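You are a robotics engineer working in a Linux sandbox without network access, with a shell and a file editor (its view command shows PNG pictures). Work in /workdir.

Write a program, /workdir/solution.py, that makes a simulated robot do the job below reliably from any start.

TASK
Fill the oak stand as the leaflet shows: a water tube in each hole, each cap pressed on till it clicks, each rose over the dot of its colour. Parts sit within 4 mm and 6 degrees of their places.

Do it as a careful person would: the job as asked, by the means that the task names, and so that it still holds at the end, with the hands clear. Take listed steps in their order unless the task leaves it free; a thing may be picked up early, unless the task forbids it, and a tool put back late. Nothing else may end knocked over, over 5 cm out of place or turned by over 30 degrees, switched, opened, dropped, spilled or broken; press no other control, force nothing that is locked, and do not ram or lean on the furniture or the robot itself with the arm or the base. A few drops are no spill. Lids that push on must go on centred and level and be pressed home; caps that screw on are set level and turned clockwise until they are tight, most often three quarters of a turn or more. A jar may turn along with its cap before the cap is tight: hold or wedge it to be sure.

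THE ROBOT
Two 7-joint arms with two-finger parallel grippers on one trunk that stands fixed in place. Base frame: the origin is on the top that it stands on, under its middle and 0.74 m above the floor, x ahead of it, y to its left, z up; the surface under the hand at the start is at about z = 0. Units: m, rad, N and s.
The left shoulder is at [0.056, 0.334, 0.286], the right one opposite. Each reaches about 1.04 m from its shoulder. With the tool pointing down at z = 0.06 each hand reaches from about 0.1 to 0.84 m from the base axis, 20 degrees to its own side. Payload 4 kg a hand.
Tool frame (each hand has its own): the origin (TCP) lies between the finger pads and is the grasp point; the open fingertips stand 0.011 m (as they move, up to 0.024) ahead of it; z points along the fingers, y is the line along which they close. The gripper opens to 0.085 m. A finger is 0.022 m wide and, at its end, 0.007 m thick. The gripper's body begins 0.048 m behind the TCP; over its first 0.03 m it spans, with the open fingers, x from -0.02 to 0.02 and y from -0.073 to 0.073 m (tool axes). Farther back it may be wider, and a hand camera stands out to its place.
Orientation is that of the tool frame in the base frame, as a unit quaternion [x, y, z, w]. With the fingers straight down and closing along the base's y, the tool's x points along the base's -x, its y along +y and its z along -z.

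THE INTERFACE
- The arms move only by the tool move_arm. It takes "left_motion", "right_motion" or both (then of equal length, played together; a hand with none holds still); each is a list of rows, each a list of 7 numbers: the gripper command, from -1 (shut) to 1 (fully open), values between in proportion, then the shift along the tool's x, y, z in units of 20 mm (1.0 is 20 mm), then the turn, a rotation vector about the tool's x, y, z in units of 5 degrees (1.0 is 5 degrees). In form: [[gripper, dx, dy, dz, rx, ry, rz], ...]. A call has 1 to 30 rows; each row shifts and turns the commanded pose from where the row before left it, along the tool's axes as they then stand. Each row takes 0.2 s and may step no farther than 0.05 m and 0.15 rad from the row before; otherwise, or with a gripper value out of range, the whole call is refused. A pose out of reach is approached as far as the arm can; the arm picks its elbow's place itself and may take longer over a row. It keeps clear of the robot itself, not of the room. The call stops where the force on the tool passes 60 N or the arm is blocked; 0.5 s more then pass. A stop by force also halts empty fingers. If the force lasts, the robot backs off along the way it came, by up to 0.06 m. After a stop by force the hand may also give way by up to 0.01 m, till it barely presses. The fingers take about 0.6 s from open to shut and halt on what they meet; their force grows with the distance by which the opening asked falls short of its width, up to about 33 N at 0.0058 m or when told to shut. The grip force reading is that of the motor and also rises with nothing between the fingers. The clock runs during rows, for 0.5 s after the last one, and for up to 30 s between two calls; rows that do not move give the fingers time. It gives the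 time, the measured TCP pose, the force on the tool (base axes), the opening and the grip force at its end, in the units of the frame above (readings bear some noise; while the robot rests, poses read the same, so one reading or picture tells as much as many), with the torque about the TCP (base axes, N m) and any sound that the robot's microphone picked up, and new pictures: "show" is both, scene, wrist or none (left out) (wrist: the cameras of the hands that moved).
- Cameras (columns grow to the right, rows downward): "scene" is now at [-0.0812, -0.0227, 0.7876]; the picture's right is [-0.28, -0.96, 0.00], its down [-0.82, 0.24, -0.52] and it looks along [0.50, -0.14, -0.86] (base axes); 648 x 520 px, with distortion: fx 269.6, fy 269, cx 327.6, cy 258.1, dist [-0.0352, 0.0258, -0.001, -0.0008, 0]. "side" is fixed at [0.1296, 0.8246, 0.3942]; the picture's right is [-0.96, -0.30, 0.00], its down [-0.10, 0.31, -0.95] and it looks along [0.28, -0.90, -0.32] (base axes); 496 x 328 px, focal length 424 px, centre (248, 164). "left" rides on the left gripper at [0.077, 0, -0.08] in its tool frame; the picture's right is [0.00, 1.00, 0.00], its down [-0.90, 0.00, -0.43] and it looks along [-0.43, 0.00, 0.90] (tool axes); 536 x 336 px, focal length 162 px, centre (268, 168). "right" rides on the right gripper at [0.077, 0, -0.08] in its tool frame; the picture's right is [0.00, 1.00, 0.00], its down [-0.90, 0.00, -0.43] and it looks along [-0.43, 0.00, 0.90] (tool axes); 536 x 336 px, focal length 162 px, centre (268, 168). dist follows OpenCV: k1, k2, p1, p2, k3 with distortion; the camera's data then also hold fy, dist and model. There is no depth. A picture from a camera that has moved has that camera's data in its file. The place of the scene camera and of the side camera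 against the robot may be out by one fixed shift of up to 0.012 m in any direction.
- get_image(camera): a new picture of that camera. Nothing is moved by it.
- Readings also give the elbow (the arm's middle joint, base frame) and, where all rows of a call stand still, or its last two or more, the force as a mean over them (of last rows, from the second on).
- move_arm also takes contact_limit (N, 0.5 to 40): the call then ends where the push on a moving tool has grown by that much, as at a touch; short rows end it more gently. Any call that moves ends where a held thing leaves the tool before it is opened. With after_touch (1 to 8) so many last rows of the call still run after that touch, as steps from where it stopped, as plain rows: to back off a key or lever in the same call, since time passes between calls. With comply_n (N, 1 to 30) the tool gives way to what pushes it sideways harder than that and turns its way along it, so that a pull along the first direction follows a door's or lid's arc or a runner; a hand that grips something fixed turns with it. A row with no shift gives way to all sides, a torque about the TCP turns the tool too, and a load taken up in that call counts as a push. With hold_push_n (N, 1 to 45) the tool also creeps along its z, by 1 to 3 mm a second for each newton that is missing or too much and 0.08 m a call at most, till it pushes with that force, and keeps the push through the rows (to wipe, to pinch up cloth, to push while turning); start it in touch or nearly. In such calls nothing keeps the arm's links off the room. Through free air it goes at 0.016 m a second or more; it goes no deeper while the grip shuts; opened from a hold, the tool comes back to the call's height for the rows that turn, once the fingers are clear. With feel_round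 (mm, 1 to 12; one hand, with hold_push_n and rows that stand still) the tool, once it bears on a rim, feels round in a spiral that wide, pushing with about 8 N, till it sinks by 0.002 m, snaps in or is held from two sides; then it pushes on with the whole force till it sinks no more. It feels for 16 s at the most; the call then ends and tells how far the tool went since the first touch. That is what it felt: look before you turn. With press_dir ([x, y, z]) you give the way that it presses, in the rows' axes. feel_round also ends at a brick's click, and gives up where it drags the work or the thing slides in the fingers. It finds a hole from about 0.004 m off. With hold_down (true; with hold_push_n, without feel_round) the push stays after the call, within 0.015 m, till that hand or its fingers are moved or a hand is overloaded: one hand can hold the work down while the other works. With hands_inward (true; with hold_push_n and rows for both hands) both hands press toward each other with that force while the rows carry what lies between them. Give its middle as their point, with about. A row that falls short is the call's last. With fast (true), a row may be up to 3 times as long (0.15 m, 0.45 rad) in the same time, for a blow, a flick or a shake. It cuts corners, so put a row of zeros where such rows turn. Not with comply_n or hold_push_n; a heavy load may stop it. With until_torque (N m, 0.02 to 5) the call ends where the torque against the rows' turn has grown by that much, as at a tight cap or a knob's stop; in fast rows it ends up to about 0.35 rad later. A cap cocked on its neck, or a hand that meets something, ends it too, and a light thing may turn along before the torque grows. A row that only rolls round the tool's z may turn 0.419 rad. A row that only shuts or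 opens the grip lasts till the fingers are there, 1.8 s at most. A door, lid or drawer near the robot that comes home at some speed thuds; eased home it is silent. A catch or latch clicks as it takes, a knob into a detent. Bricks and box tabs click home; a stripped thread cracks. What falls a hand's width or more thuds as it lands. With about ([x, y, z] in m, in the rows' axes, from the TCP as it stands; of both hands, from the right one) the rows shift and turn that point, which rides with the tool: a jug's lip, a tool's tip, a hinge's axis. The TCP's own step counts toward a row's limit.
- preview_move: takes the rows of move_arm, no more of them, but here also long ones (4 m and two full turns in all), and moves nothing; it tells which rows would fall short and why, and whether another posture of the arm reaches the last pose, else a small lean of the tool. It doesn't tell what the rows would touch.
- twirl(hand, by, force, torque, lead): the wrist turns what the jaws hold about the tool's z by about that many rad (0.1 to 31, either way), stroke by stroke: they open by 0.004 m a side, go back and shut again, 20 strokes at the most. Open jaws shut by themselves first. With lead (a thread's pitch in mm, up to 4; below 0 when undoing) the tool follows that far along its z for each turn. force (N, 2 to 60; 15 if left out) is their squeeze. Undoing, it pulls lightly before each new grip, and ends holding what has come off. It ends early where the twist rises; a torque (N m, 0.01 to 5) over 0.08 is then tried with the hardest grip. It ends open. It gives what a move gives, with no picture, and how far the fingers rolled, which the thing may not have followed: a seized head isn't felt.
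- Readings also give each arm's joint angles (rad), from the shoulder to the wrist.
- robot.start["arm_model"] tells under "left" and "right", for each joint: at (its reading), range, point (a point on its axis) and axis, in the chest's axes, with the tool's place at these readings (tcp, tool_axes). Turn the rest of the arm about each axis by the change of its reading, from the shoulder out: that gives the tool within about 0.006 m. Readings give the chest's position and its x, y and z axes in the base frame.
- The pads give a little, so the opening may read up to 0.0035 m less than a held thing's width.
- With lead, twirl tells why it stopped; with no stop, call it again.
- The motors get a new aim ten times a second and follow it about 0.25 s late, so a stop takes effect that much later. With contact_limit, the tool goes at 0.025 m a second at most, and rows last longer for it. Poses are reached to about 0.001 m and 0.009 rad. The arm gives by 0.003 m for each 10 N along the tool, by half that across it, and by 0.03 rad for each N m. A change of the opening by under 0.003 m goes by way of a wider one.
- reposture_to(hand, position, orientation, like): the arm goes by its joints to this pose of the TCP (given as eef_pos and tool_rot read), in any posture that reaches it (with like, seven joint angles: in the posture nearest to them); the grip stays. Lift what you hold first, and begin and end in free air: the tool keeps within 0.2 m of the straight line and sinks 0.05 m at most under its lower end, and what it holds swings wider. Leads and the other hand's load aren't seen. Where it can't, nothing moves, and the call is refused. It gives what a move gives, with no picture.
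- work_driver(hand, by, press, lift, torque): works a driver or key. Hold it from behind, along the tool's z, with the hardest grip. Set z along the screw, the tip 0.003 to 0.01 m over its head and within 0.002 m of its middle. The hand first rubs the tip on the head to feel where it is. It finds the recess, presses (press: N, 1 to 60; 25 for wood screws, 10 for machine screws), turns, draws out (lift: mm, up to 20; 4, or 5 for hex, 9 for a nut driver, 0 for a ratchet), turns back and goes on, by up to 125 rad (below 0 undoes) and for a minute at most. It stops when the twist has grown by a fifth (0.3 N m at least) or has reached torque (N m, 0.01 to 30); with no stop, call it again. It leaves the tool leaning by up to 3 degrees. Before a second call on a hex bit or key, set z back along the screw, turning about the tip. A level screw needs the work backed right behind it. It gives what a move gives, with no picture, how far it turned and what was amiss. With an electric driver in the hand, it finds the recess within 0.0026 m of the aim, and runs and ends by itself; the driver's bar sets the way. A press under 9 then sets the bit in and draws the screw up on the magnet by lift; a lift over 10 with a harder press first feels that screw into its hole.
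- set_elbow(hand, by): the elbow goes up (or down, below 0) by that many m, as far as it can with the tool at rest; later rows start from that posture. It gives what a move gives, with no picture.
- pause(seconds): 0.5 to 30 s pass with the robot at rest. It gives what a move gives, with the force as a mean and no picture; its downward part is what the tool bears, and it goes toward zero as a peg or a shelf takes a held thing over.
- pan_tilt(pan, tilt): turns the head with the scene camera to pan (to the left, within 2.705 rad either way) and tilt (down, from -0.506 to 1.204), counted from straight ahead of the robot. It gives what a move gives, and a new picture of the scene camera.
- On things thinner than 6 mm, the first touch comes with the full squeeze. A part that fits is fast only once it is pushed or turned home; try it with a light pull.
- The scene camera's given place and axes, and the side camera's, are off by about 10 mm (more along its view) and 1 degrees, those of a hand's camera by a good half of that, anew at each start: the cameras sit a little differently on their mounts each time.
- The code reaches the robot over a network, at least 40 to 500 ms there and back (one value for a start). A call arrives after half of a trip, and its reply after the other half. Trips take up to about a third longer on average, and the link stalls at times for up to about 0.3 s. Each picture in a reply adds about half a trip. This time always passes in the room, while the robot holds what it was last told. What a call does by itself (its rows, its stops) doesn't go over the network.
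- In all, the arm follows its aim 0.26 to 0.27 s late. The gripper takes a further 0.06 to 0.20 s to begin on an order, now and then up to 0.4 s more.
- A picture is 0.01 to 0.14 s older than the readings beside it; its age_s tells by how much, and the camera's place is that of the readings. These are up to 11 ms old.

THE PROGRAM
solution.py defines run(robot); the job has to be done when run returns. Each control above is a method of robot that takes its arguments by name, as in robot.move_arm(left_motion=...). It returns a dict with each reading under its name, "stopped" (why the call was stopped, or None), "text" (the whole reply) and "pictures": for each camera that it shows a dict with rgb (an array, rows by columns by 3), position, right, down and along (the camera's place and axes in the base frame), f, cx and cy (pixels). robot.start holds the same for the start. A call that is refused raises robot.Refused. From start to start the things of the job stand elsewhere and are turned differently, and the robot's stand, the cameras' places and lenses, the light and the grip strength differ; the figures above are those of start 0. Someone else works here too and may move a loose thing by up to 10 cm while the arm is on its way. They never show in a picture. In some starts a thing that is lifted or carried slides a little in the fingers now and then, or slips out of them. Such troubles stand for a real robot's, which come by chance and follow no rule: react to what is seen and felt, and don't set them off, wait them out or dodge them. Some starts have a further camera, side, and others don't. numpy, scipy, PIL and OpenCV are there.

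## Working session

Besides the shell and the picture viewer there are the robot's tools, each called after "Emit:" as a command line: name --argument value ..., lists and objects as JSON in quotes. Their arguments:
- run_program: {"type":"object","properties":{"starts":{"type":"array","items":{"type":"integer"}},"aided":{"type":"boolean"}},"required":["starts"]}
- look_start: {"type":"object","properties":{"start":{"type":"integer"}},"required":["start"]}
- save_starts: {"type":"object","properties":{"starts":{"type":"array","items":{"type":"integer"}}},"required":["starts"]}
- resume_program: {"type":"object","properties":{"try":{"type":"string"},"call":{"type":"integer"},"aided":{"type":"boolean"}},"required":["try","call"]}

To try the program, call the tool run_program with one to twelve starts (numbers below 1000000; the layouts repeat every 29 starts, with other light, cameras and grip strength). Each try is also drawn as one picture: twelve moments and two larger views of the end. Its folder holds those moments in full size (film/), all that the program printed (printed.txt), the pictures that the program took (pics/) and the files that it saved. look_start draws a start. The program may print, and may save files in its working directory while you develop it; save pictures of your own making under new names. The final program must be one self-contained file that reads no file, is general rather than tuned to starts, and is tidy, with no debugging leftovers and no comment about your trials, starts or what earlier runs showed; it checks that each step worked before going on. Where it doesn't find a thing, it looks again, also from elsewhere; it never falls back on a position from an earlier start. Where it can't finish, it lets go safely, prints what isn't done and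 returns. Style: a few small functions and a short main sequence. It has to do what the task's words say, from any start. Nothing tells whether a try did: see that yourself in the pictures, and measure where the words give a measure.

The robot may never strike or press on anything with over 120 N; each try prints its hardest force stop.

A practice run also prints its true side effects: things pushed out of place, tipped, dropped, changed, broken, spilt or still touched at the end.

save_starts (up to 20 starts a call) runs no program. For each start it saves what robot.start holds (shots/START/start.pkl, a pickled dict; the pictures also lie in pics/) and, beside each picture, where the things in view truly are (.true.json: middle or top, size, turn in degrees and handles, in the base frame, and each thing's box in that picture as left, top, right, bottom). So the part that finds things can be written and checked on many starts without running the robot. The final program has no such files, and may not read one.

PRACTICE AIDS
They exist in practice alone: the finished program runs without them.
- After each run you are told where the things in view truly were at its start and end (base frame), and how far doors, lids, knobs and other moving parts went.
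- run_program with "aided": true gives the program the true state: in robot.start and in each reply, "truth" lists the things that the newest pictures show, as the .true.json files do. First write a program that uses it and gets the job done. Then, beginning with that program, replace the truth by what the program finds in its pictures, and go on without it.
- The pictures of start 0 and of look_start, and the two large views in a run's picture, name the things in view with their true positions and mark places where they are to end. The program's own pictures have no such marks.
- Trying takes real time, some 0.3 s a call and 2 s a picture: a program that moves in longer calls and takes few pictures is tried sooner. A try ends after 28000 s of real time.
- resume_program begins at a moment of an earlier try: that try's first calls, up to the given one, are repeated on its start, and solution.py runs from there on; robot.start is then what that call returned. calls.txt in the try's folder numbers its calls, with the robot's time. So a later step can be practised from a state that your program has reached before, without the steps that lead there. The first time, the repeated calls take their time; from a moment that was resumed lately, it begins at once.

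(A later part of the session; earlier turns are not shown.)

```bash
cd /workdir; sed -n 420,850p main.py
```

```text
    return [(block, (0.11, 0.156, 0.06)), (rest, (0.18, 0.38, 0.018)),
            (edge @ pose(turn=Y * np.radians(22)) @ pose([0.05, 0, 0.14]), (0.1, 0.43, 0.3))]


def spot_parts(kind, lies, views, count, vain):
    """Rough poses of up to so many parts of a kind, the likeliest first; their pixels are claimed."""
    poses, scores = [], []
    for height, lean, covered in lies:
        marks = kind.marks[kind.marks[:, 2] > covered] - [*kind.marks[0, :3], 0, 0]
        cells = ground(height, 0.0025).reshape(-1, 3)
        cells = cells[likeness(marks[:1], np.eye(3)[None], cells, views).max(0) > 0.7]
        for yaw in range(0, 360, 4 if lean else 360):
            turn = pose(turn=Z * np.radians(yaw)) @ pose(turn=Y * np.radians(lean))
            score = likeness(marks, turn[None, :3, :3], cells, views)
            good = score.max(0) > 0.85
            poses += [(cell, turn) for cell in cells[good]]
            scores.append(np.clip(score[:, good] - 0.6, 0, 1) ** 2 * (1 - height))
    cells, scores, parts = np.reshape([cell for cell, _ in poses], (-1, 3)), np.hstack(scores), []
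    for spot in vain:
        scores[:, norm((cells - spot)[:, :2], axis=1) < 0.02] *= 0.4
    while poses and len(parts) < count:
        scores *= [view.at(view.unclaimed, cells) > 0.5 for view in views]
        totals = np.sort(scores, axis=0)[-4:].sum(0) * (scores.max(0) > 0.055 * 0.4 ** len(vain))
        if totals.max() == 0:
            break
        cell, turn = poses[totals.argmax()]
        parts.append(pose(cell) @ turn @ pose(-kind.marks[0, :3]))
        claim(kind, parts[-1], views)
        scores[:, norm((cells - cell)[:, :2], axis=1) < 0.016] = 0
    return parts


def claim(kind, part, views):
    for view in views:
        view.claim(put(part, lathe([(radius * 1.5, z) for radius, z in kind.bulk])))


def blossom_hue(rose, views):
    """The colour of a rose's head in the view where it is nearest and clear of the fingers."""
    head = put(rose, Z * 0.17 + corners(0.012))
    views = [view for view in views if np.isfinite(view.colour(head)).all()]
    best = min(views, default=None, key=lambda view: norm(view.pose[:3, 3] - head.mean(0))
               + (view.colour(head).max() < 80) + (view.project(head)[:, 1].max() > FINGER_ROW) / 4)
    return np.full(3, np.inf) if best is None else hue(best.colour(head))


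def dot_hue(hole, views):
    """The colour of the dot on the stand's side under a hole, in the view where it stands out most."""
    dot = hole @ pose([-STAND[0] / 2, 0, 0.018])
    disc, strip = put(dot, corners([0, 0.008, 0.006])), put(dot, corners([0, 0.048, 0.006]))

    def clearness(view):
        height = norm(np.diff(view.project(put(dot, [-0.012 * Z, 0.012 * Z])), axis=0))
        facing = put(inv(dot), view.pose[:3, 3])[0] < 0
        return np.nan_to_num((view.colour(disc).max() - view.colour(strip).max()) * min(height, 6) * facing)

    return hue(max(views, key=clearness).colour(disc))


# ---------------------------------------------------------------- arms

class Arm:
    """One arm: its readings, its room to move and its moves."""

    def __init__(self, cell, side):
        self.cell, self.side, self.sign = cell, side, 1 if side == 'left' else -1
        self.opening, self.load, self.taken_at = 0.085, [], None  # load: the (kind, pose in the hand) of what it holds
        self.camera = Camera(cell.reply['pictures'][side], self.pose)
        self.shoulder = np.add(cell.reply['chest position'], cell.reply['arm_model'][side]['point'][1])
        self.home = hand_pose([0.35, self.sign * 0.47, 0.35], 180)

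    def read(self, name):
        return self.cell.reply[f'{self.side}_{name}']

    @property
    def pose(self):
        return pose(self.read('eef_pos'), Rotation.from_quat(self.read('tool_rot')).as_rotvec())

    @property
    def other(self):
        return self.cell.right if self.side == 'left' else self.cell.left

    def rows(self, path):
        steps = [inv(A) @ B for A, B in zip([self.pose] + path, path)]
        return [[self.opening / 0.0425 - 1, *(S[:3, 3] / 0.02).tolist(), *(np.degrees(turn_of(S)) / 5).tolist()]
                for S in steps]

    def follow(self, path, **options):
        """Plays the path; False if it ended early."""
        rows = self.rows(path)
        for i in range(0, len(rows), 30):
            self.cell.reply = reply = self.cell.robot.move_arm(**{self.side + '_motion': rows[i:i + 30]}, **options)
            self.cell.clicked |= 'snap' in reply['text']
            if reply['stopped'] or 'out of reach' in reply['text']:
                return False
        return True

    def go(self, goal, step=0.02, **options):
        return self.follow(between(self.pose, goal, step), **options)

    def shift(self, by, step=0.02, **options):
        return self.go(pose(by) @ self.pose, step, **options)

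    def settle(self, point, target):
        """Corrects the tool's place until its point is on the target."""
        for _ in range(3):
            if norm(target - put(self.pose, point)) > 0.0007:
                self.shift(target - put(self.pose, point))

    def set_opening(self, width):
        self.opening = float(width)
        self.follow([self.pose] * 2)

    def look(self, screens=()):
        self.follow([self.pose], show='wrist')
        screens = [*screens, *self.boxes(), *self.other.boxes()]
        return View(self.cell.reply['pictures'][self.side], self.camera, self.pose, screens)

    def boxes(self):
        """The fingers, their links and the palm."""
        half, tip = self.read('opening') / 2, fingertip(self.read('opening'))
        parts = [([0, side * (half + 0.005), tip - 0.025], (0.023, 0.01, 0.052)) for side in (-1, 1)]
        parts += [([0, side * (half + 0.02), -0.04], (0.04, 0.03, 0.05)) for side in (-1, 1)]
        return [(self.pose @ pose(middle), size) for middle, size in parts + [(-0.12 * Z, (0.07, 0.1, 0.14))]]

    def clearance(self, poses, opening=None, alone=False):
        """For each pose, the gap between the hand with its load and everything known."""
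        spheres = hand_spheres(self.opening if opening is None else opening)
        other = self.other
        boxes = self.cell.boxes() + [(pose(other.shoulder + 0.15 * Z), (0.125, 0.125, 0.5))]
        if not alone:
            spheres = np.vstack([spheres] + [load_spheres(*load) for load in self.load])
            boxes += [(other.pose @ pose([0.015, 0, -0.17]), (0.17, 0.14, 0.38))]
            boxes += [box_round(kind, other.pose @ hold) for kind, hold in other.load]
        return (box_distance(boxes, np.array([put(T, spheres[:, :3]) for T in poses])) - spheres[:, 3]).min(1)

    def comfort(self, poses):
        """For each pose, how far the wrist is inside the shell that it can reach, and from its sharpest bend."""
        line = np.array([put(T, -0.31 * Z) for T in poses]) - self.shoulder
        span, along = norm(line, axis=1), unit(line)
        elbow = 0.421 * np.cos(np.arccos(np.clip((span ** 2 + 0.0786) / (0.842 * span), -1, 1)) - [[0], [np.pi / 2]])
        forearm = unit(line - (elbow[0] * along.T + elbow[1] * unit(Z - along * along[:, 2:]).T).T)
        bend = np.degrees(np.arccos(np.clip((forearm * np.array(poses)[:, :3, 2]).sum(1), -1, 1)))
        return np.min([span - 0.25, 0.72 - span, (125 - bend) * 0.002], axis=0)

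    def strain(self, poses):
        """For each pose, a cost for being near the end of the arm's reach or near the other arm's shoulder."""
        apart = norm([(put(T, -0.2 * Z) - self.other.shoulder)[:2] for T in poses], axis=1)
        return np.maximum(0.05 - self.comfort(poses), 0) * 30 + np.maximum(0.22 - apart, 0) * 50

    def last_joint(self, goal):
        """About where the last joint would stand at the goal after rolling the short way, in degrees."""
        turned = [bearing(put(T, -0.31 * Z) - self.shoulder) for T in (self.pose, goal)]
        roll = np.degrees(swing_and_roll(self.pose, goal)[1]) + wrap(turned[1] - turned[0])
        return np.degrees(self.read('joint angles')[6]) + self.sign * roll

    def can_follow(self, path):
        every = (len(path) - 1) // 30 + 1
        try:
            reply = self.cell.robot.preview_move(**{self.side + '_motion': self.rows(path[::-every][::-1])})
        except self.cell.robot.Refused:
            return False
        return 'every row is in reach' in reply['text']

    def is_free(self, path, ends):
        """Whether the path is in reach and clear; only over its ends may it be as tight as it is there."""
        tightest = min(0.012, *self.clearance(ends) - 0.002)
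        away = np.min([norm((np.array(path) - end)[:, :2, 3], axis=1) for end in ends], axis=0) > 0.05
        margins = np.where(away, max(tightest, 0), tightest)
        return self.comfort(path).min() > -0.03 and (self.clearance(path) > margins).all()

    def free_paths(self, goal, long_way):
        """A free path up, across and down to the goal for each height that has one, the lowest first."""
        start = self.pose
        lowest = max(min(start[2, 3], goal[2, 3]), 0.13)
        for height in [lowest] + [h for h in (0.17, 0.22, 0.3, 0.38) if h > lowest + 0.02]:
            ways_up = [[pose(way * max(height - T[2, 3], 0) / way[2]) @ T for way in (Z, -T[:3, 2]) if way[2] > 0.45]
                       for T in (start, goal)]
            paths = (between(start, A) + between(A, B, long_way=long_way, bow=bow) + between(B, goal)
                     for bow, A, B in product((0, 0.06, 0.14), *ways_up))
            yield from islice((path for path in paths if self.is_free(path, [start, goal])), 1)

    def route(self, goal, then=()):
        """A free path to the goal from which the poses in then can be reached; it spares the last joint if it can."""
        joint = abs(self.last_joint(goal))
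        onward = [T for A, B in zip([goal, *then], then) for T in between(A, B)]
        for long_way in [joint > 180] + [joint <= 180] * int(abs(joint - 180) < 35):
            for path in islice(self.free_paths(goal, long_way), 3):
                if self.can_follow(path + onward):
                    return path

    def visit(self, goals, gap=0.012, then=()):
        """Goes to the first of the goals that is clear and can be reached."""
        for k in np.flatnonzero((self.comfort(goals) > 0) & (self.clearance(goals) > gap))[:16] if len(goals) else ():
            path = self.route(goals[k], then)
            if path:
                return self.follow(path)
        return False

    def park(self):
        """Takes the hand out of the way, high at its own side, and untwists the arm."""
        easy = np.array([-0.65, 0.2, -0.3, 1.65, 0.05, 1.3, 0.3])
        if not self.go_home():
            self.other.go_home()
            if not self.go_home():
                self.go(self.pose @ pose(turn=-Z * self.sign * self.read('joint angles')[6] / 8))
                self.shift(Z * max(self.home[2, 3] - self.pose[2, 3], 0), 0.04)
                self.go_home()
        if abs(self.read('joint angles') - easy).max() > 0.7 and self.pose[2, 3] > 0.3:
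            try:
                self.cell.reply = self.cell.robot.reposture_to(
                    hand=self.side, position=self.home[:3, 3].tolist(), like=easy.tolist(),
                    orientation=Rotation.from_matrix(self.home[:3, :3]).as_quat().tolist())
            except self.cell.robot.Refused:
                pass

    def go_home(self):
        return norm(self.pose[:3, 3] - self.home[:3, 3]) < 0.01 or self.visit([self.home])


def fingertip(opening):
    return 0.024 - 0.013 * (opening / 0.085) ** 2


def hand_spheres(opening):
    """The hand, its camera and the wrist as spheres (x, y, z, radius) in the tool frame."""
    w, tip = opening / 2, fingertip(opening)
    finger = [(x, w + 0.004, tip - z, 0.005) for x in (-0.007, 0.007) for z in (0.005, 0.018)]
    finger += [(0, w + 0.007, tip - 0.034, 0.012), (0, w + 0.017, tip - 0.051, 0.014)]
    finger += [(0, w / 2 + 0.034, -0.054, 0.015), (0, w / 5 + 0.047, -0.074, 0.015), (0, w / 2 + 0.008, -0.055, 0.02)]
    trunk = [(0, 0, -z, 0.045) for z in (0.11, 0.15, 0.19, 0.23, 0.27, 0.32)]
    trunk += [(0.077, 0, -0.085, 0.022), (0.055, 0, -0.11, 0.025), (-0.055, 0, -0.17, 0.035)]
    return np.vstack([finger, np.multiply(finger, [1, -1, 1, 1]), trunk])


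# ---------------------------------------------------------------- the workplace

class Cell:
    """The robot and what is known about the things in front of it."""

    def __init__(self, robot):
        self.robot, self.reply = robot, robot.start
        self.arms = self.left, self.right = Arm(self, 'left'), Arm(self, 'right')
        picture = robot.start['pictures']['scene']
        self.stand, _ = spot_stand(View(picture, Camera(picture)))
        self.dots, self.furniture = [], []
        self.strength = 33.  # of the hardest grip
        self.loose = []  # (kind, pose, hue) of the parts that lie about
        self.filled = [0] * 5  # how many of the steps are done at each hole
        self.clicked = False  # whether a click was heard since the last part was taken up
        self.attempt, self.tried, self.vain = 0, [], []  # the setbacks in a row, their grips and their empty spots

    def seat(self, kind, hole):
        """Where a part belongs; the holes count from the left."""
        return self.stand @ pose([0, (2 - hole) * PITCH, kind.seat - HOLE_DEPTH])

    def hole_for(self, colour):
        return norm(self.dots - colour, axis=1).argmin()

    def placed(self):
        return [(kind, self.seat(kind, hole)) for hole, count in enumerate(self.filled) for kind in STEPS[:count]]

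    def far_corner(self):
        """The corner of the table that a potted plant takes up."""
        return self.stand @ pose([0.4, -0.58, 0.05]), (0.14, 0.17, 0.22)

    def screens(self):
        """What may hide a loose part: the stand, the parts in it and the tube block."""
        parts = [box_round(kind, part, 0.008 * (kind is ROSE)) for kind, part in self.placed()]
        return [(self.stand @ pose(-Z * STAND[2] / 2), STAND)] + parts + self.furniture[:1]

    def boxes(self):
        table, wall = (pose(-Z / 2), (4, 4, 1)), (pose(self.stand[:3, 3] + X * 0.99), (1, 4, 4))
        robot = [(pose(Z * 0.04), (0.095, 0.095, 0.08)), (pose([-0.04, 0, 0.095]), (0.21, 0.056, 0.045)),
                 (pose(Z * 0.11, -Y * 0.26) @ pose(Z * 0.35), (0.05, 0.05, 0.7))]
        robot += [(pose(arm.shoulder * [1, 1, 0.5]), (0.085, 0.085, 0.4)) for arm in self.arms]
        loose = [box for kind, part, _ in self.loose for box in close_boxes(kind, part)]
        return [table, wall, self.far_corner()] + robot + self.screens() + self.furniture[1:] + loose


def overviews(cell):
    """Pictures of the whole table from both hands."""
    views, closer = [], (0, 0.04, -0.04)[cell.attempt % 3]
    for arm in cell.arms:
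        arm.other.park()
        for ahead, aside, height, yaw, tilt in ((0.14, 0.42, 0.25, 70, 20), (0.24, 0.22, 0.3, 25, 0),
                                                (0.03, 0.1, 0.24, 0, 25)):
            if arm.visit([hand_pose([cell.stand[0, 3] + ahead + more, arm.sign * (aside + closer), height],
                                    arm.sign * yaw, tilt) for more in (0, 0.04, 0.08)]):
                views.append(arm.look())
    return views


def stand_views(cell):
    """Pictures of the stand from all round, from both hands; the first ones show its dots."""
    views = []
    for arm in cell.arms[::-1]:
        arm.other.park()
        for yaw, height, ahead, asides in ((0, 0.125, -0.03, (0.13, 0.1, 0.07)), (90, 0.13, 0, (0.04, -0.04, -0.1)),
                                           (180, 0.2, -0.02, (0.04, -0.04)), (180, 0.125, 0.02, (0.04, -0.04)),
                                           (270, 0.13, 0, (0.04, -0.04, -0.1))):
            if arm.visit([hand_pose([cell.stand[0, 3] + ahead, arm.sign * aside + (yaw > 0) * cell.stand[1, 3], height],
                                    arm.sign * yaw, tilt) for tilt in (0, -15, 15) for aside in asides]):
                views.append(arm.look())
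        if watch(arm, cell.stand[:3, 3] + arm.sign * PITCH * Y, [arm.sign * 45], 40):
            views.append(arm.look())
    return views


def take_stock(cell, views):
    """Notes the furniture and the loose parts that the views show."""
    cell.furniture, cell.loose = spot_furniture(views), []
    for view in views:
        view.unclaimed[:] = 1
        view.claim(put(cell.furniture[-1][0], corners([0, 0.42, 0.28]) - 0.05 * X + 0.012 * Z))
        view.claim(put(cell.far_corner()[0], corners([0.07, 0.12, 0.17])))
    for kind, part in cell.placed():
        claim(kind, part, views)
    for kind in (TUBE, ROSE, CAP):
        missing = sum(count <= STEPS.index(kind) for count in cell.filled)
        lies, vain = kind.lies[:None if cell.attempt else 1], [spot for of, spot in cell.vain if of is kind]
        cell.loose += [(kind, part, blossom_hue(part, views) if kind is ROSE else None)
                       for part in spot_parts(kind, lies, views, missing, vain)]


def calibrate(cell, views):
    """Finds the stand's exact place and the errors of the hands' cameras; False if the views do not bear it out."""
    cameras = [arm.camera for arm in cell.arms]
    stand, shares = fit(corners(STAND) - Z * STAND[2] / 2, cell.stand, views, (0.02, 0.02, 0, 0, 0, 0.1), (-1e-4, 1),
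                        channel='wood', reaches=(12, 8, 5, 3, 2, 2), contrast=12, votes=500, cameras=cameras)
    if np.median(shares) > 0.5:
        cell.stand = stand
        return True
    for camera in cameras:
        camera.mount = camera.given
    return False


def get_bearings(cell):
    """Finds the stand, the dots' colours and the loose things; if need be it looks again from other places."""
    for cell.attempt in range(3):
        wide, near = overviews(cell), None if cell.attempt else cell.stand
        cell.stand, _ = max((spot_stand(view, near) for view in wide), key=lambda found: found[1])
        take_stock(cell, wide)
        views = wide + stand_views(cell)
        if calibrate(cell, views):
            break
    else:
        raise Setback('the stand was not found')
    cell.attempt, cell.dots = 0, np.array([dot_hue(cell.seat(TUBE, hole), views) for hole in range(5)])
    take_stock(cell, wide)


# ---------------------------------------------------------------- picking up

def grip_pose(kind, part, roll, tilt):
    """The hand round the part, with the fingertips just above what it lies on."""
    hand = part @ hand_pose(Z * kind.grip, roll, tilt) @ pose(-Z * kind.depth)
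    tips = put(hand, corners([0.022, kind.opening, 0]) + 0.023 * Z)[:, 2].min()
    return pose(Z * max(put(part, lathe(kind.bulk))[:, 2].min() + 0.003 - tips, 0)) @ hand


def places(arm, kind, hole, hold):
    """(cost, pose over the hole, pose when seated) for each way round that the hand can set the part in."""
    yaws = np.radians(range(0, 360, 5 if kind is ROSE else 15))
    seats = [arm.cell.seat(kind, hole) @ pose(turn=Z * yaw) @ inv(hold) for yaw in yaws]
    rise = kind.entry - kind.seat + HOVER
    overs = [pose(Z * rise) @ T for T in seats]
    gap = np.minimum(*(arm.clearance(poses, kind.opening + LEEWAY, True) for poses in (seats, overs)))
    ease, strain = np.minimum(arm.comfort(seats), arm.comfort(overs)), np.maximum(arm.strain(seats), arm.strain(overs))
    wanted = heading(-45 if kind is ROSE else 180)
    options = [(angle((T @ arm.camera.mount)[:2, 3] - (T @ hold)[:2, 3], wanted[:2]) / 90
                + max(0.02 - gap[k], 0) * 100 + strain[k], overs[k], T)
               for k, T in enumerate(seats) if gap[k] > 0 and ease[k] > 0]
    return sorted(options, key=lambda option: option[0])


def grips(cell, kind, part, hole):
    """(arm, roll, tilt) for each way to take the part; those from which it is best set in come first."""
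    options = []
    for arm, tilt in product(cell.arms, kind.tilts):
        onward = places(arm, kind, hole, inv(hand_pose(Z * kind.grip, 0, tilt) @ pose(-Z * kind.depth)))
        rolls = range(0, 360, 15 if part[2, 2] > 0.7 else 5)
        hands = [grip_pose(kind, part, roll, tilt) for roll in rolls]
        gap, ease, strain = arm.clearance(hands, kind.opening, True), arm.comfort(hands), arm.strain(hands)
        for k, hand in enumerate(hands):
            if gap[k] > 0 and ease[k] > 0 and abs(hand[2, 1]) < 0.2 and hand[2, 2] < -0.45:
                twist = angle(hand[:2, 0], (hand[:3, 3] - arm.shoulder)[:2])
                cost = (angle(hand[:3, 2], -Z) / 20 + max(twist - 135, 0) / 30 + angle(hand[:3, 0], -X) / 300
                        + abs(hand[2, 1]) * 3 + max(0.015 - box_gap(arm, kind, hand), 0) * 200 + strain[k])
                cost += sum(0.5 * (arm is old_arm) + 0.5 * (tilt == old_tilt) + (abs(wrap(rolls[k] - old_roll)) < 20)
                            for old_arm, old_roll, old_tilt in cell.tried[1:])
                options.append((cost + (onward[0][0] if onward else 20), arm, rolls[k], tilt))
    return [option[1:] for option in sorted(options, key=lambda option: option[0])]


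def box_gap(arm, kind, hand):
    """The gap between the hand and the things beside it, leaving out what the part lies on."""
    spheres = hand_spheres(kind.opening)
    lowest = (put(hand, spheres[:, :3])[:, 2] - spheres[:, 3]).min()
    boxes = [(T, size) for T, size in arm.cell.boxes() if put(T, corners(size))[:, 2].max() > lowest + 0.004]
    return (box_distance(boxes, put(hand, spheres[:, :3])) - spheres[:, 3]).min()


def on_its_side(cap, views):
    """(pose, shares) for each way round that the cap could lie on its side at its spot, marked down a little."""
    centre, shape = middle(CAP, cap) + 0.0055 * Z, lathe(CAP.profile) - Z * CAP.grip
    fits = (fit(shape, axis_pose(centre, heading(yaw)), views, (0.0005, 0.004, 0.004, 0.3, 0, 0))
            for yaw in range(0, 180, 30))
    return [(T @ pose(-Z * CAP.grip), shares - 0.1) for T, shares in fits]


def may_have_fallen(cell, kind, part):
    """Whether the part is a rose that cannot be trusted to lie on its rest."""
    return kind is ROSE and (cell.attempt > 0 or abs(angle(part[:3, 2], Z) - kind.lies[0][1]) > 1)


def side_view(cell, point, sides):
    """A list of one picture of the point from about one of these sides; empty if no hand gets there."""
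    for arm in sorted(cell.arms, key=lambda arm: -arm.sign * point[1]):
        arm.other.park()
        if watch(arm, point, sides, 40, 35):
            return [arm.look(cell.screens())]
    return []


def look_again(cell, kind, part, views):
    """The pose of a loose part from close views; a Setback if it is not there."""
    deep = float(angle(*(views[k].pose[:3, 3] - middle(kind, part) for k in (0, -1))) > 15)
    if kind is ROSE:
        deep *= 2.5 * may_have_fallen(cell, kind, part)
```

```bash
cd /workdir; sed -n 850,1320p main.py
```

```text
        deep *= 2.5 * may_have_fallen(cell, kind, part)
    if part[2, 2] > 0.7:
        slack, covered = (0.005, 0.005, 0.0015 * deep, 0, 0, 0), kind.lies[0][2]
    else:
        slack, covered = (0.004 * deep, 0.005, 0.008, 0.06, 0.04 * deep, 0), -1
    results = [measure(kind, part, views, slack, kind.marks[0, 2], (covered, 0.095))]
    if kind is CAP and len(views) == 1:
        results += on_its_side(results[0][0], views)
    found, shares = max(results, key=lambda result: result[1].sum())
    in_stand = box_distance([box_round(*item, 0.002) for item in cell.placed()], middle(kind, found)) < 0
    if shares[-1] < 0.3 or shares.mean() < 0.55 or in_stand:
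        cell.vain.append((kind, put(part, kind.marks[0, :3])))
        raise Setback(f'the {kind.name} is not where it was seen')
    return found


def hollowness(view, face, inner, solid):
    """How much darker the ring of this radius on an end face is than the solid points (in the face's frame)."""
    return view.colour(put(face, solid))[1] / view.colour(put(face, lathe([(inner, 0)])))[1]


def is_upright(cap, views):
    """A cap's top has a narrow hole, its underside a wide and dark one."""
    top, ring = cap @ pose(Z * 0.013), lathe([(0.0103, 0)])
    view = max(views[::-1], key=lambda view: view.sees(put(top, ring)).all())
    return cap[2, 2] > 0.7 and hollowness(view, top, 0.0068, ring) < 1.5


def end_hollowness(cell, tube):
    """Looks into the upper end of a lying tube; a middling value if no hand can."""
    views = side_view(cell, put(tube, Z * TUBE.grip), [bearing(tube[:3, 2])])
    if not views:
        return 2.2
    end = look_again(cell, TUBE, tube, views) @ pose(Z * 0.08)
    return hollowness(views[0], end, 0.004, np.outer(np.arange(-0.06, -0.02, 0.005), Z))


def open_end_up(cell, tube):
    """The pose of a lying tube with z towards its open end, which is the darker one."""
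    ways = tube, end_for_end(TUBE, tube)
    hollows = [end_hollowness(cell, way) for way in ways]
    if max(hollows) < 1.2 * min(hollows):
        raise Cramped(TUBE, tube)
    return ways[np.argmax(hollows)]


def lookouts(arm, kind, part, hand):
    """Poses near the grip from which the hand's camera sees the part, a cap best from straight above."""
    centre = middle(kind, part)
    over = pose((centre - put(part, Z * kind.grip)) * [1, 1, 0] + 0.1 * Z) @ hand
    poses = [over @ pose([-back, aside, 0]) for back in (0, 0.05) for aside in (0.035, -0.035, 0)]
    if kind.name == 'cap':
        poses[:0] = [hand_pose(centre + Z * height, bearing(-hand[:3, 0]) + turn) @ pose(-X * 0.07)
                     for turn in (0, 45, -45, 90, -90) for height in (0.12, 0.16)]
    poses.append(pose(0.05 * Z) @ hand)
    return [T for T in poses if not hidden(arm.cell.screens(), (T @ arm.camera.mount)[:3, 3], centre)]


def approach(cell, kind, part, hole):
    """Brings a hand over the part to look at it; gives the arm and the roll and tilt of its grip."""
    for arm, roll, tilt in grips(cell, kind, part, hole)[:20]:
        arm.other.park()
        hand = grip_pose(kind, part, roll, tilt)
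        if arm.visit(lookouts(arm, kind, part, hand), 0.005, [pose(Z * 0.035) @ hand, hand]):
            cell.tried.append((arm, roll, tilt))
            return arm, roll, tilt
    raise Cramped(kind, part)


def close_on(arm, kind, hole, careful=False):
    """Grips hard, but a rose only lightly; True if the part is then held."""
    if kind is ROSE:
        return close_on_head(arm, arm.cell.dots[hole], careful)
    arm.set_opening(0)
    if holding(arm, kind):
        arm.cell.strength = arm.read('grip_force')
    return holding(arm, kind)


def close_on_head(arm, colour, careful):
    """Closes to a little under the width that goes with a rose's colour; if careful, in strokes from wider than it."""
    give = 0.0058 / arm.cell.strength
    usual = HEAD_WIDTHS[min(HEAD_WIDTHS, key=lambda known: norm(colour - known))] - ROSE_SQUEEZE * give
    width = usual + 0.007 * careful
    while width > usual - 0.002:
        arm.set_opening(ROSE.opening)
        arm.set_opening(width)
        missing = ROSE_SQUEEZE - arm.read('grip_force')
        if missing < 4:
            return True
        width -= missing * give
    return False


def holding(arm, kind):
    least = 0.015 if kind is ROSE else 2 * kind.bulk[0][0] - 0.005
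    return arm.read('opening') > least and arm.read('grip_force') > 1.5


def pick(cell, kind, part, hole):
    """Takes up the part; gives the arm and the part's pose in its hand."""
    if kind is TUBE and part[2, 2] < 0.7:
        part = open_end_up(cell, part)
    views = []
    if may_have_fallen(cell, kind, part):
        views += side_view(cell, middle(kind, part), bearing(part[:3, 2]) + np.array([-90, 90]))
    arm, roll, tilt = approach(cell, kind, part, hole)
    views.append(arm.look(cell.screens()))
    seen = look_again(cell, kind, part, views)
    if angle(seen[:3, 2], part[:3, 2]) < 45:
        arm.opening = kind.opening
        if not arm.visit([pose(Z * rise) @ grip_pose(kind, seen, roll, tilt) for rise in (0.035, 0.06)], -0.003):
            raise Cramped(kind, seen)
        view = arm.look(cell.screens())
        if view.sees(middle(kind, seen)):
            views.append(view)
            seen = look_again(cell, kind, seen, views)
    if kind is ROSE and cell.hole_for(blossom_hue(seen, views)) != hole:
        raise Setback('the rose is of another colour')
    if kind is CAP and not is_upright(seen, views):
        turn_cap(cell, seen, hole)
        raise Setback('the cap had to be turned')
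    return arm, lift(arm, kind, hole, seen, grip_pose(kind, seen, roll, tilt))


def descend(arm, kind, height):
    """Goes down gently, and backs off a little at a touch; False if that leaves the hand too high."""
    if not arm.shift(Z * (height - arm.pose[2, 3]), kind.pace, contact_limit=4):
        arm.shift(Z * 0.002)
    return arm.pose[2, 3] - height < 0.007


def lift(arm, kind, hole, part, hand):
    """Goes down to the grip, closes and lifts; gives the part's pose in the hand."""
    arm.go(pose(Z * 0.03) @ hand)
    if not descend(arm, kind, hand[2, 3]):
        arm.shift(Z * 0.05)
        raise Cramped(kind, part)
    held = close_on(arm, kind, hole, may_have_fallen(arm.cell, kind, part))
    if kind is ROSE and not held:  # it may lie lower than it looked
        arm.set_opening(kind.opening)
        descend(arm, kind, hand[2, 3] - 0.008)
        part = pose(Z * (arm.pose[2, 3] - hand[2, 3])) @ part
        held = close_on(arm, kind, hole, careful=True)
    hold = inv(arm.pose) @ part
    hold[1, 3] -= put(hold, Z * kind.grip)[1]
    if not held:
        arm.set_opening(kind.opening)
    arm.load, arm.taken_at, arm.cell.clicked = [(kind, hold)], arm.pose, False
    arm.shift(Z * 0.06, 0.012)
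    if not holding(arm, kind):
        raise Setback(f'the {kind.name} did not come up')
    return hold


def turn_cap(cell, cap, hole):
    """Turns a cap that is on its side by a quarter turn, and one that is upside down by two."""
    arm, _ = pick(cell, ASKEW_CAP, cap, hole)
    tipped = lay_aside(arm, -np.copysign(np.pi / 2, arm.pose[2, 0]))
    if cap[2, 2] > 0.7:
        centre = middle(CAP, tipped) * [1, 1, 0] + 0.012 * Z
        turn_cap(cell, axis_pose(centre, -tipped[:3, 2] * [1, 1, 0]) @ pose(-Z * CAP.grip), hole)


def rake(cell, kind, part):
    """Draws a lying part into the open under the tips of the shut fingers, a rose by its head."""
    centre = put(part, Z * kind.grip) if kind is ROSE else middle(kind, part)
    ways = np.array([heading(a) for a in range(0, 360, 15)])
    way = ways[sum(box_distance(cell.boxes()[1:], centre + far * ways) for far in (0.015, 0.03, 0.05)).argmax()]
    top = centre * [1, 1, 0] + Z * (put(part, lathe(kind.bulk))[:, 2].max() + fingertip(0))
    hands = np.array([hand_pose(top + way * off, bearing(way) + turn, tilt) for off in (0, 0.006, 0.012)
                      for tilt in (0, -20, 20) for turn in (0, 180, 90, -90)])
    for arm in sorted(cell.arms, key=lambda arm: -arm.sign * centre[1]):
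        arm.other.park()
        arm.opening = 0.
        if arm.visit(pose(Z * 0.03) @ hands[arm.clearance(hands) > -0.002], -0.002):
            if not arm.shift(-Z * 0.038, kind.pace * 0.8, contact_limit=3):
                arm.shift(way * 0.05, 0.005, hold_push_n=4)
            arm.shift(Z * 0.05)
            break


def lay_aside(arm, tip=0.):
    """Sets the load down on a free spot, tipped by so much from how it was taken; gives its pose there."""
    (kind, hold), lows = arm.load[0], []
    arm.other.park()
    spots = ground(0, 0.03).reshape(-1, 3)
    room = np.minimum(box_distance(arm.cell.boxes()[1:], spots), 0.11)
    spots = spots[np.argsort(norm(spots - 0.35 * X, axis=1) - 5 * room)]
    for spot, yaw in product(spots[:24], np.radians(range(0, 360, 30))):
        hand = pose(turn=Z * yaw) @ pose(turn=turn_of(arm.taken_at)) @ pose(turn=Y * tip)
        body = put(hand @ hold, lathe(kind.bulk))
        lows.append(pose(spot - [*body.mean(0)[:2], body[:, 2].min()]) @ hand)
    arm.visit(pose(Z * 0.04) @ np.array(lows)[arm.clearance(pose(Z * 0.015) @ lows) > 0.006])
    arm.shift(-Z * arm.pose[2, 3], kind.pace, contact_limit=3)
    arm.set_opening(kind.opening)
    arm.load, part = [], arm.pose @ hold
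    arm.shift(Z * 0.06)
    return part


# ---------------------------------------------------------------- setting in

def load_spheres(kind, hold):
    radius, z = np.transpose(kind.bulk)
    stations = np.linspace(radius[0], z[-1] - min(radius[-1], z[-1] / 2), 9)
    return np.column_stack([put(hold, stations[:, None] * Z), np.interp(stations, z, radius)])


def watch(arm, point, sides, elevation=25, leeway=75):
    """Brings the hand's camera to see the point from about one of these sides; False if there is no such place."""
    boxes, options = arm.cell.boxes(), []
    for side, distance in product(range(0, 360, 15), (0.16, 0.19, 0.23, 0.27)):
        eye = point + distance * (heading(side) * np.cos(np.radians(elevation)) + Z * np.sin(np.radians(elevation)))
        off = abs(wrap(np.subtract(sides, side))).min()
        cost = off / 20 + distance * 15 + max(-arm.sign * heading(side)[1], 0) * 3
        if off < leeway and not hidden(boxes, eye, point + 0.04 * unit(eye - point)):
            for tilt, roll in product((30, 45, 60), (-np.pi / 2, np.pi / 2)):
                goal = hand_pose(eye, side, tilt) @ pose(turn=Z * roll) @ pose(-arm.camera.mount[:3, 3])
                options.append((cost + tilt / 60 + max(0.06 - arm.comfort([goal])[0], 0) * 30, goal))
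    return arm.visit([goal for _, goal in sorted(options, key=lambda option: option[0])], 0.015)


def carry(arm, kind, hole, hold):
    """Brings the part over its hole."""
    paths = (arm.route(over, [seated]) for _, over, seated in places(arm, kind, hole, hold)[:12])
    path = next((path for path in paths if path), None)
    if not (path and arm.follow(path) and holding(arm, kind)):
        raise Setback(f'the {kind.name} did not get to the stand')


def mouth_of(cell, kind, hole, views):
    """The middle of the opening that takes the part, with z along the way in."""
    if kind is not CAP:
        return cell.seat(kind, hole) @ pose(Z * (kind.entry - kind.seat))
    tube, shares = seated_pose(cell, TUBE, hole, views)
    if shares.max() < 0.4:
        raise Setback('the tube is not in its hole')
    return (tube if shares.min() > 0.5 else cell.seat(TUBE, hole)) @ pose(Z * kind.entry)


def seated_pose(cell, kind, hole, views):
    """The pose of a part that is at its seat, and how well each view bears it out."""
    seat = cell.seat(kind, hole)
    if kind is TUBE:
        return measure(TUBE, seat, views, (0.001, 0.001, 0.002, 0.04, 0.04, 0), 0.02, (0.043, 1))
    if kind is CAP:
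        return fit(lathe(CAP.profile), seat, views, (0.003, 0.003, 0.002, 0.03, 0.03, 0), (0.002, 1),
                   reaches=(6, 4, 2, 2))
    stem, shares = fit(lathe([(0.0027, 0.06), (0.0027, 0.13)]), seat @ pose(Z * 0.02), views,
                       (0.001, 0.001, 0, 0.05, 0.05, 0), (0.067, 0.088), reaches=(12, 8, 5, 3, 2, 2))
    return stem @ pose(-Z * 0.02), shares


def observers(arm, kind, hold, turn):
    """The hands whose cameras see the carried part; the other hand comes to look from its side."""
    foot = put(arm.pose, hold[:3, 3])
    own = bearing((arm.pose @ arm.camera.mount)[:3, 3] - foot) + turn
    point = foot + Z * (0.025 if kind is ROSE else -0.01)
    return [arm] + [arm.other] * watch(arm.other, point, (own - kind.apart, own + kind.apart))


def looks(eyes):
    return [eye.look() for eye in eyes]


def line_up(arm, kind, hole, hold, eyes, least):
    """Measures the part in the hand and moves it over its opening; gives the hold and, if that worked, the opening."""
    slack = (0.004, 0.002, 0.004, 0.15, 0.2, 0) if kind is ROSE else (0.004, 0.0005, 0.004, 0.02, 0.2, 0)
    for _ in range(4):
        views = looks(eyes)
        guess = arm.pose @ aligned_to_fingers(hold)
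        part, shares = measure(kind, guess, views, slack, kind.grip, (-1, 0.095), 'dark_green')
        if not holding(arm, kind):
            raise Setback(f'the {kind.name} slipped out')
        if shares.min() < least:
            break
        for view in views:
            view.screens.append(box_round(kind, part, 0.002))
        hold, mouth = inv(arm.pose) @ part, mouth_of(arm.cell, kind, hole, views)
        goal = aligned(part, mouth @ pose(Z * HOVER))
        if norm(goal[:3, 3] - part[:3, 3]) < 0.008 and angle(goal[:3, 2], part[:3, 2]) < 4:
            return hold, mouth
        if arm.clearance([goal @ inv(hold)], alone=True)[0] < 0 or not arm.go(goal @ inv(hold)):
            break
    return hold, None


def aligned_to_fingers(hold):
    """The hold rolled about the part's axis so that its y is along the fingers' line of closing."""
    return hold @ pose(turn=Z * np.radians(bearing(hold[1, :3]) - 90))


def push_in(arm, kind, hold, mouth):
    """Lowers the part into its opening, feeling round if it bears on the rim; True if it went in."""
    above, down, way = aligned(arm.pose @ hold, mouth @ pose(Z * 0.006)), -mouth[:3, 2], kind.entry - kind.seat
    arm.go(above @ inv(hold), 0.012)
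    arm.settle(hold[:3, 3], above[:3, 3])

    def left_to_go():
        return put(inv(mouth) @ arm.pose, hold[:3, 3])[2] + way

    def is_in():
        return arm.cell.clicked or left_to_go() < min(0.008, 0.6 * way)

    arm.shift(down * (left_to_go() + kind.beyond), kind.pace, contact_limit=kind.push)
    if not is_in() and kind is not ROSE and holding(arm, kind):
        arm.follow([arm.pose] * 2, hold_push_n=12, feel_round=3, press_dir=(down @ arm.pose[:3, :3]).tolist())
    return is_in()


def set_in(arm, kind, hole, hold):
    """Sets the carried part in, lets go and checks that it stays."""
    cell = arm.cell
    for turn, least in ((0, 0.5), (30, 0.45), (-30, 0.4), (15, 0.3), (-15, 0.2)):
        eyes = observers(arm, kind, hold, turn)
        hold, mouth = line_up(arm, kind, hole, hold, eyes, least)
        if mouth is not None:
            if push_in(arm, kind, hold, mouth) and (kind is not ROSE or is_seated(cell, kind, hole, looks(eyes[-1:]))):
                break
            arm.shift(Z * (mouth[2, 3] + HOVER - put(arm.pose, hold[:3, 3])[2]), 0.01)
    else:
        raise Setback(f'the {kind.name} did not go in')
    release(arm, kind, hole, hold)
    if kind is ROSE:
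        straighten(arm, hole, hold, eyes)
    arm.shift(Z * 0.05)
    if not is_seated(cell, kind, hole, looks(eyes)):
        raise Setback(f'the {kind.name} did not stay in place')


def release(arm, kind, hole, hold):
    """Stands the part upright in the middle of its hole and opens the fingers."""
    seat = arm.cell.seat(kind, hole)
    upright = aligned(arm.pose @ hold, pose(Z * (put(arm.pose, hold[:3, 3])[2] - seat[2, 3])) @ seat)
    arm.go(upright @ inv(hold), 0.004)
    arm.settle(put(hold, Z * kind.grip), put(upright, Z * kind.grip))
    arm.set_opening(kind.opening + LEEWAY)
    arm.load = []


def straighten(arm, hole, hold, eyes):
    """Takes a rose whose tube has sunk to one side between the open fingers and stands it up again."""
    for _ in range(3):
        cap, shares = seated_pose(arm.cell, CAP, hole, looks(eyes))
        off = (middle(CAP, cap) - middle(CAP, arm.cell.seat(CAP, hole))) * [1, 1, 0]
        if shares.min() < 0.6 or norm(off) < 0.003:
            break
        arm.shift(unit(off) * 0.012, 0.004)
        close_on(arm, ROSE, hole)
        arm.shift(Z * 0.002 - unit(off) * 0.012, 0.004)
        release(arm, ROSE, hole, hold)


def is_seated(cell, kind, hole, views):
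    """Whether one of the views shows the part in its place; a cap is darker than the tube under it."""
    for view in views:
        part, shares = seated_pose(cell, kind, hole, [view])
        off = norm(middle(kind, part) - middle(kind, cell.seat(kind, hole)))
        if shares[0] > 0.62 and off < 0.009 and angle(part[:3, 2], Z) < 15:
            if kind is not CAP or hollowness(view, part @ pose(Z * 0.004), 0.003, np.outer([-0.02, -0.03], Z)) > 1.05:
                return True
    return False


def recount(cell, hole):
    """Looks from two sides which parts are in place at the hole, up to the one that was being set in."""
    count, views = cell.filled[hole], []
    cell.filled[hole] += 1
    for arm in cell.arms:
        arm.other.park()
        if watch(arm, middle(CAP, cell.seat(CAP, hole)), [arm.sign * 35]):
            views.append(arm.look())
    seen = [step + 1 for step in range(count + 1) if is_seated(cell, STEPS[step], hole, views)]
    cell.filled[hole] = max(seen, default=0) if views else count


def press_home(cell, hole):
    """Presses on a cap from above with shut fingers, harder each time, until it has clicked."""
    top = put(cell.seat(CAP, hole), Z * (CAP.bulk[-1][1] + fingertip(0) + 0.015))
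    for force, arm in product((6, 15, 25), cell.arms):
        if not cell.clicked:
            arm.other.park()
            arm.opening = 0.
            if arm.visit([hand_pose(top, yaw + 6 * force) for yaw in range(0, 360, 30)], 0.005):
                arm.shift(-Z * 0.025, 0.003, contact_limit=force)
                arm.shift(Z * 0.05)
            arm.opening = 0.085
    return cell.clicked


# ---------------------------------------------------------------- the job

def next_part(cell, kind, hole):
    """Takes a loose part for this hole off the list, from left to right as the holes are filled."""
    cell.loose.sort(key=lambda loose: -loose[1][1, 3])
    fitting = [k for k, (other, _, colour) in enumerate(cell.loose)
               if other is kind and (colour is None or cell.hole_for(colour) == hole)]
    if not fitting:
        raise Setback(f'no {kind.name} was seen')
    return cell.loose.pop(fitting[cell.attempt // 2 % len(fitting)])[1]


def let_go(arm):
    """Lays aside what the hand may still hold, and opens the hand."""
    if arm.load and holding(arm, arm.load[0][0]):
        lay_aside(arm)
    arm.opening, arm.load = 0.085, []


def fill(cell, kind, hole):
    """Tries one step at one hole; after a setback it looks anew at the hole and at the table."""
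    before, doubtful = cell.filled[hole], cell.attempt > 1
    try:
        arm, hold = pick(cell, kind, next_part(cell, kind, hole), hole)
        doubtful = True
        carry(arm, kind, hole, hold)
        set_in(arm, kind, hole, hold)
        cell.filled[hole], doubtful = before + 1, False
    except (Setback, cell.robot.Refused) as setback:
        print(f'hole {hole + 1}: {setback}')
        if isinstance(setback, Cramped) and (kind is CAP or setback.part[2, 2] < 0.7 and cell.attempt):
            rake(cell, kind, setback.part)
    for arm in cell.arms:
        let_go(arm)
    if doubtful:
        recount(cell, hole)
    cell.attempt += 1
    if cell.filled[hole] > before:
        cell.attempt, cell.tried, cell.vain = 0, [], []
    if cell.attempt or cell.filled == [1] * 5:
        take_stock(cell, overviews(cell))


def work(cell):
    """Does each step at all holes before the next one; a hole that keeps failing is left as it is."""
    holes, tries = list(range(5)), [0] * 5
    while holes:
        hole = min(holes, key=lambda hole: cell.filled[hole])
        kind = STEPS[cell.filled[hole]]
        fill(cell, kind, hole)
        tries[hole] += 1
        if kind is CAP and cell.filled[hole] == 2 and not press_home(cell, hole):
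            print(f'the cap of hole {hole + 1} from the left was not heard to click')
            cell.filled[hole] = 1
            recount(cell, hole)
        if cell.filled[hole] == len(STEPS) or tries[hole] == 14:
            holes.remove(hole)


def run(robot):
    cell = Cell(robot)
    try:
        cell.left.park()
        get_bearings(cell)
        work(cell)
    except (Setback, robot.Refused) as setback:
        print(setback)
    for arm in cell.arms:
        let_go(arm)
        arm.park()
    for hole, count in enumerate(cell.filled):
        for kind in STEPS[count:]:
            print(f'not done: the {kind.name} of hole {hole + 1} from the left')
```

```bash
cd /workdir; cat o.sh; cat tr.py; ./o.sh 049 | tail -60; ls runs/049*; ls runs/049*/pics | head -50
```

```text
#!/bin/bash
cut -c1-${W:-175} runs/$1/out.txt | sed -e 's/move_arm \["stopped in row \([0-9]*\) ([a-z]* hand): the force on the tool changed.*/touch \1/' -e "s/move_arm \['heard: snap'.*/snap/"
from off import *
import sys
L=load(sys.argv[1]); lo,hi=(int(sys.argv[2]),int(sys.argv[3])) if sys.argv[2:] else (0,9999)
for i,(n,a,r) in enumerate(L):
    if n=='preview_move' or not lo<=i<=hi: continue
    for s in ('left','right'):
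        if s+'_motion' in a and (r[s+'_eef_pos'][2]<0.14 or 'heard' in r['text']): print(i,'t=%.1f'%r['time'],s,mm(r[s+'_eef_pos']),'cmd %.1f'%((a[s+'_motion'][-1][0]+1)*42.5),mm(r[s+'_opening']),r[s+'_grip_force'],r[s+'_force'],{k:v for k,v in a.items() if 'motion' not in k},[l[:70] for l in r['text'].split('\n') if 'heard' in l or 'stopped' in l])
calls.txt
film
film.png
log.pkl
meas.pkl
out.txt
pics
printed.txt
solution.py
states.pkl
520_right.json
520_right.png
524_right.json
524_right.png
527_right.json
527_right.png
530_right.json
530_right.png
571_left.json
571_left.png
576_right.json
576_right.png
582_left.json
582_left.png
585_left.json
585_left.png
588_left.json
588_left.png
593_right.json
593_right.png
596_right.json
596_right.png
599_right.json
599_right.png
604_right.json
604_right.png
607_right.json
607_right.png
610_right.json
610_right.png
656_left.json
656_left.png
661_right.json
661_right.png
666_left.json
666_left.png
670_left.json
670_left.png
673_left.json
673_left.png
678_right.json
678_right.png
681_right.json
681_right.png
684_right.json
684_right.png
687_right.json
687_right.pngcut: runs/049/out.txt: No such file or directory
```

```bash
cd /workdir; python3 tr.py 049 | tail -80; cat t_z.py; cat dev.py
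```

```text
from off import *
import sys
run=sys.argv[1]; L=load(run); M=pickle.load(open(f'runs/{run}/meas.pkl','rb'))
want=[int(a) for a in sys.argv[2:]]; ims=[]
for name,guess,ids,slack,pivot,shown,r in M:
    if ids[-1] in want:
        cell=cell_of(run,ids[-1]); k=KINDS[name]
        for i in ids:
            v=view_at(cell,L,i); ims.append(draw(v,[(put(r[0],lathe(k.profile)),(0,0,255)),(put(r[0],lathe([(0.018,0.155),(0.018,0.185)])),(0,255,255))],3,140,put(r[0],Z*0.1)))
sheet(ims,2)


class Logged:
    def __init__(self, robot):
        self.robot, self.start, self.Refused, self.log = robot, robot.start, robot.Refused, []
        self.keep('start', {}, robot.start)
    def keep(self, name, args, reply):
        r = dict(reply)
        r['pictures'] = {c: {k: v for k, v in p.items() if k != 'rgb'} for c, p in reply.get('pictures', {}).items()}
        self.log.append((name, args, r))
    def __getattr__(self, name):
        def call(**args):
            try: reply = getattr(self.robot, name)(**args)
            except self.Refused as e:
                say('REFUSED', name, str(e)[:200]); raise
            self.keep(name, args, reply)
            if name != 'preview_move':
                extra = [l[:260] for l in reply['text'].split('\n') if not l.startswith(('left_', 'right_', 'chest', 'head', 'time', 'pictures', 'left joints', 'right joints'))]
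                if extra: say('    .', name, extra)
            return reply
        return call

def say(*t):
    print(len(LOG.log) - 1, *t, file=OUT, flush=True)
def mm(v): return np.round(np.asarray(v) * 1000, 1)
def ps(T): return f'{mm(T[:3,3])} lean {angle(T[:3,2],Z):.1f}@{bearing(T[:3,2]):.0f}'
def truth_near(kind, T):
    c = put(T, Z * kind.bulk[-1][1] / 2)
    for n, a, r in LOG.log[:-4:-1]:
        ts = [t for t in r.get('truth') or [] if {'tube': 'water', 'cap': 'cap', 'rose': 'single'}[kind.name] in t['name']]
        if ts:
            t = min(ts, key=lambda t: norm(t['centre'] - c))
            return f"err {mm(c - t['centre'])} true tilt {t['tilt']}"
    return ''
def spy(name, after):
    f = globals()[name]
    def g(*a, **k):
        r = f(*a, **k); after(r, *a, **k); return r
    globals()[name] = g
spy('measure', lambda r, kind, guess, views, slack, pivot, *a: say('  measure', kind.name, ps(r[0]), 'moved', mm((inv(guess) @ r[0] @ pose(Z * pivot))[:3, 3] - Z * pivot), 'turned %.1f' % angle(guess[:3, 2], r[0][:3, 2]), r[1].round(2), truth_near(kind, r[0])))
MEAS = []
spy('measure', lambda r, kind, guess, views, slack, pivot, shown=(-1, 1), channel=None: MEAS.append((kind.name, guess, [v.i for v in views], slack, pivot, shown, r)))
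_look = Arm.look
def _look2(self, *a):
    v = _look(self, *a); v.i = len(LOG.log) - 1; return v
Arm.look = _look2
spy('fit', lambda r, *a, **k: say('CALIB', r[1].round(2), [(mm((inv(c.given) @ c.mount)[:3, 3]), np.degrees(turn_of(inv(c.given) @ c.mount)).round(2)) for c in k['cameras']]) if k.get('cameras') else None)
spy('seated_pose', lambda r, cell, kind, hole, views: say('  seated', kind.name, mm(put(r[0], Z * min(kind.bulk[-1][1], 0.095)) - put(cell.seat(kind, hole), Z * min(kind.bulk[-1][1], 0.095))), r[1].round(2), truth_near(kind, r[0])))
spy('approach', lambda r, cell, kind, part, hole: say('PICK', kind.name, hole, r[0].side, r[1:], ps(part), 't=%.0f' % cell.reply['time']))
spy('pick', lambda r, *a: say('  picked', mm(r[0].read('opening')), r[0].read('grip_force')))
spy('carry', lambda r, arm, *a: say('  carried', mm(arm.pose[:3, 3]), 'cam', round(bearing(arm.pose[:3, 0])), mm(arm.read('opening')), arm.read('grip_force'), np.round(arm.read('joint angles'), 1)))
spy('watch', lambda r, arm, point, sides, *a: say('  watch', r, arm.side, round(bearing((arm.pose @ arm.camera.mount)[:3, 3] - point)), 'wanted', np.round(sides), 'dist', mm(norm((arm.pose @ arm.camera.mount)[:3, 3] - point)), 'tilt', round(angle(arm.pose[:3, 2], -Z)), np.round(arm.read('joint angles'), 1)))
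spy('push_in', lambda r, arm, kind, hold, mouth: say('  push', r, 'foot', mm(put(arm.pose, hold[:3, 3]) - mouth[:3, 3]), 'F', arm.read('force')))
spy('is_seated', lambda r, cell, kind, hole, views: say('  is_seated', r, truth_near(kind, cell.seat(kind, hole))))
spy('take_stock', lambda r, cell, views: len(cell.dots) and say('STOCK', len(views), *[f'{k.name[0]}{np.rint(middle(k, p) * 1000).astype(int).tolist()}' + ('L' if p[2, 2] < 0.7 and k is not ROSE else '') + (f'{norm(cell.dots - c, axis=1).argmin()}/{norm(cell.dots - c, axis=1).min():.2f}' if c is not None else '') for k, p, c in cell.loose]))
spy('get_bearings', lambda r, cell: say('STAND', ps(cell.stand), cell.dots.astype(float).round(2).tolist()))
spy('hollowness', lambda r, *a: say('  hollow %.2f' % r))
spy('look_again', lambda r, cell, kind, part, views: say('  look_again', ps(r), truth_near(kind, r)) if r[2, 2] < 0.7 and kind is not ROSE else None)
spy('close_on', lambda r, arm, kind, hole, *a, **k: kind is ROSE and say('  closed', mm(arm.opening), mm(arm.read('opening')), arm.read('grip_force')))
spy('recount', lambda r, cell, hole: say('RECOUNT', cell.filled))
spy('lay_aside', lambda r, *a: say('  set_down', ps(r)))
_init = Setback.__init__
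class Enough(BaseException): pass
SETBACKS = []
def _setback(self, *a):
    say('SETBACK', *a); _init(self, *a); SETBACKS.append(a)
    if len(SETBACKS) > MAX_SETBACKS: raise Enough()
Setback.__init__ = _setback

KINDS = {k.name: k for k in STEPS}
STATES = {}
def snapshot(cell):
    STATES[len(LOG.log) - 1] = dict(stand=cell.stand, dots=cell.dots, furniture=list(cell.furniture), filled=list(cell.filled), strength=cell.strength, attempt=cell.attempt,
        loose=[(k.name, p, c) for k, p, c in cell.loose],
        arms={a.side: dict({k: v for k, v in vars(a).items() if k not in ('cell', 'camera', 'load')}, camera=dict(vars(a.camera))) for a in cell.arms})
def restore(robot, st):
    cell = Cell.__new__(Cell)
    cell.robot, cell.reply = robot, robot.start
    cell.stand, cell.dots, cell.furniture, cell.filled = st['stand'], st['dots'], st['furniture'], list(st['filled'])
    cell.loose = [(KINDS[k], p, c) for k, p, c in st['loose']]; cell.strength = st.get('strength', 36); cell.clicked = False; cell.tried = []; cell.vain = []; cell.attempt = st.get('attempt', 0)
    for side, d in st['arms'].items():
        a = Arm.__new__(Arm); vars(a).update(d); a.cell, a.load = cell, []
        a.camera = Camera.__new__(Camera); vars(a.camera).update(d['camera']); setattr(cell, side, a)
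    cell.arms = cell.left, cell.right
    return cell
_fill = fill
def fill(cell, kind, hole):
    snapshot(cell); say('STATE', cell.filled, 't=%.0f' % cell.reply['time'], 'cpu %.0f' % __import__('time').process_time())
    if STOP_AT and sum(cell.filled) >= STOP_AT: raise Enough()
    return _fill(cell, kind, hole)

_run = run
def run(robot):
    import pickle, base64
    global LOG, OUT
    np.set_printoptions(suppress=True, linewidth=200)
    OUT = open('out.txt', 'w')
    LOG = Logged(robot)
    try:
        if 'experiment' in globals():
            experiment(restore(LOG, pickle.loads(base64.b64decode(RESUME))) if RESUME else Cell(LOG))
        elif RESUME:
            cell = restore(LOG, pickle.loads(base64.b64decode(RESUME)))
            work(cell)
            for arm in cell.arms: arm.park()
        else:
            _run(LOG)
    except Enough:
        print('stopped early')
    finally:
        pickle.dump(LOG.log, open('log.pkl', 'wb')); pickle.dump(STATES, open('states.pkl', 'wb')); pickle.dump(MEAS, open('meas.pkl', 'wb'))
spy('rake', lambda r, cell, kind, part: say('RAKE', ps(part), truth_near(kind, part)))Traceback (most recent call last):
  File "/workdir/tr.py", line 3, in <module>
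    L=load(sys.argv[1]); lo,hi=(int(sys.argv[2]),int(sys.argv[3])) if sys.argv[2:] else (0,9999)
  File "/workdir/load.py", line 3, in load
    L=pickle.load(open(f'/workdir/runs/{run}/log.pkl','rb'))
                  ~~~~^^^^^^^^^^^^^^^^^^^^^^^^^^^^^^^^^^^^^
FileNotFoundError: [Errno 2] No such file or directory: '/workdir/runs/049/log.pkl'
```

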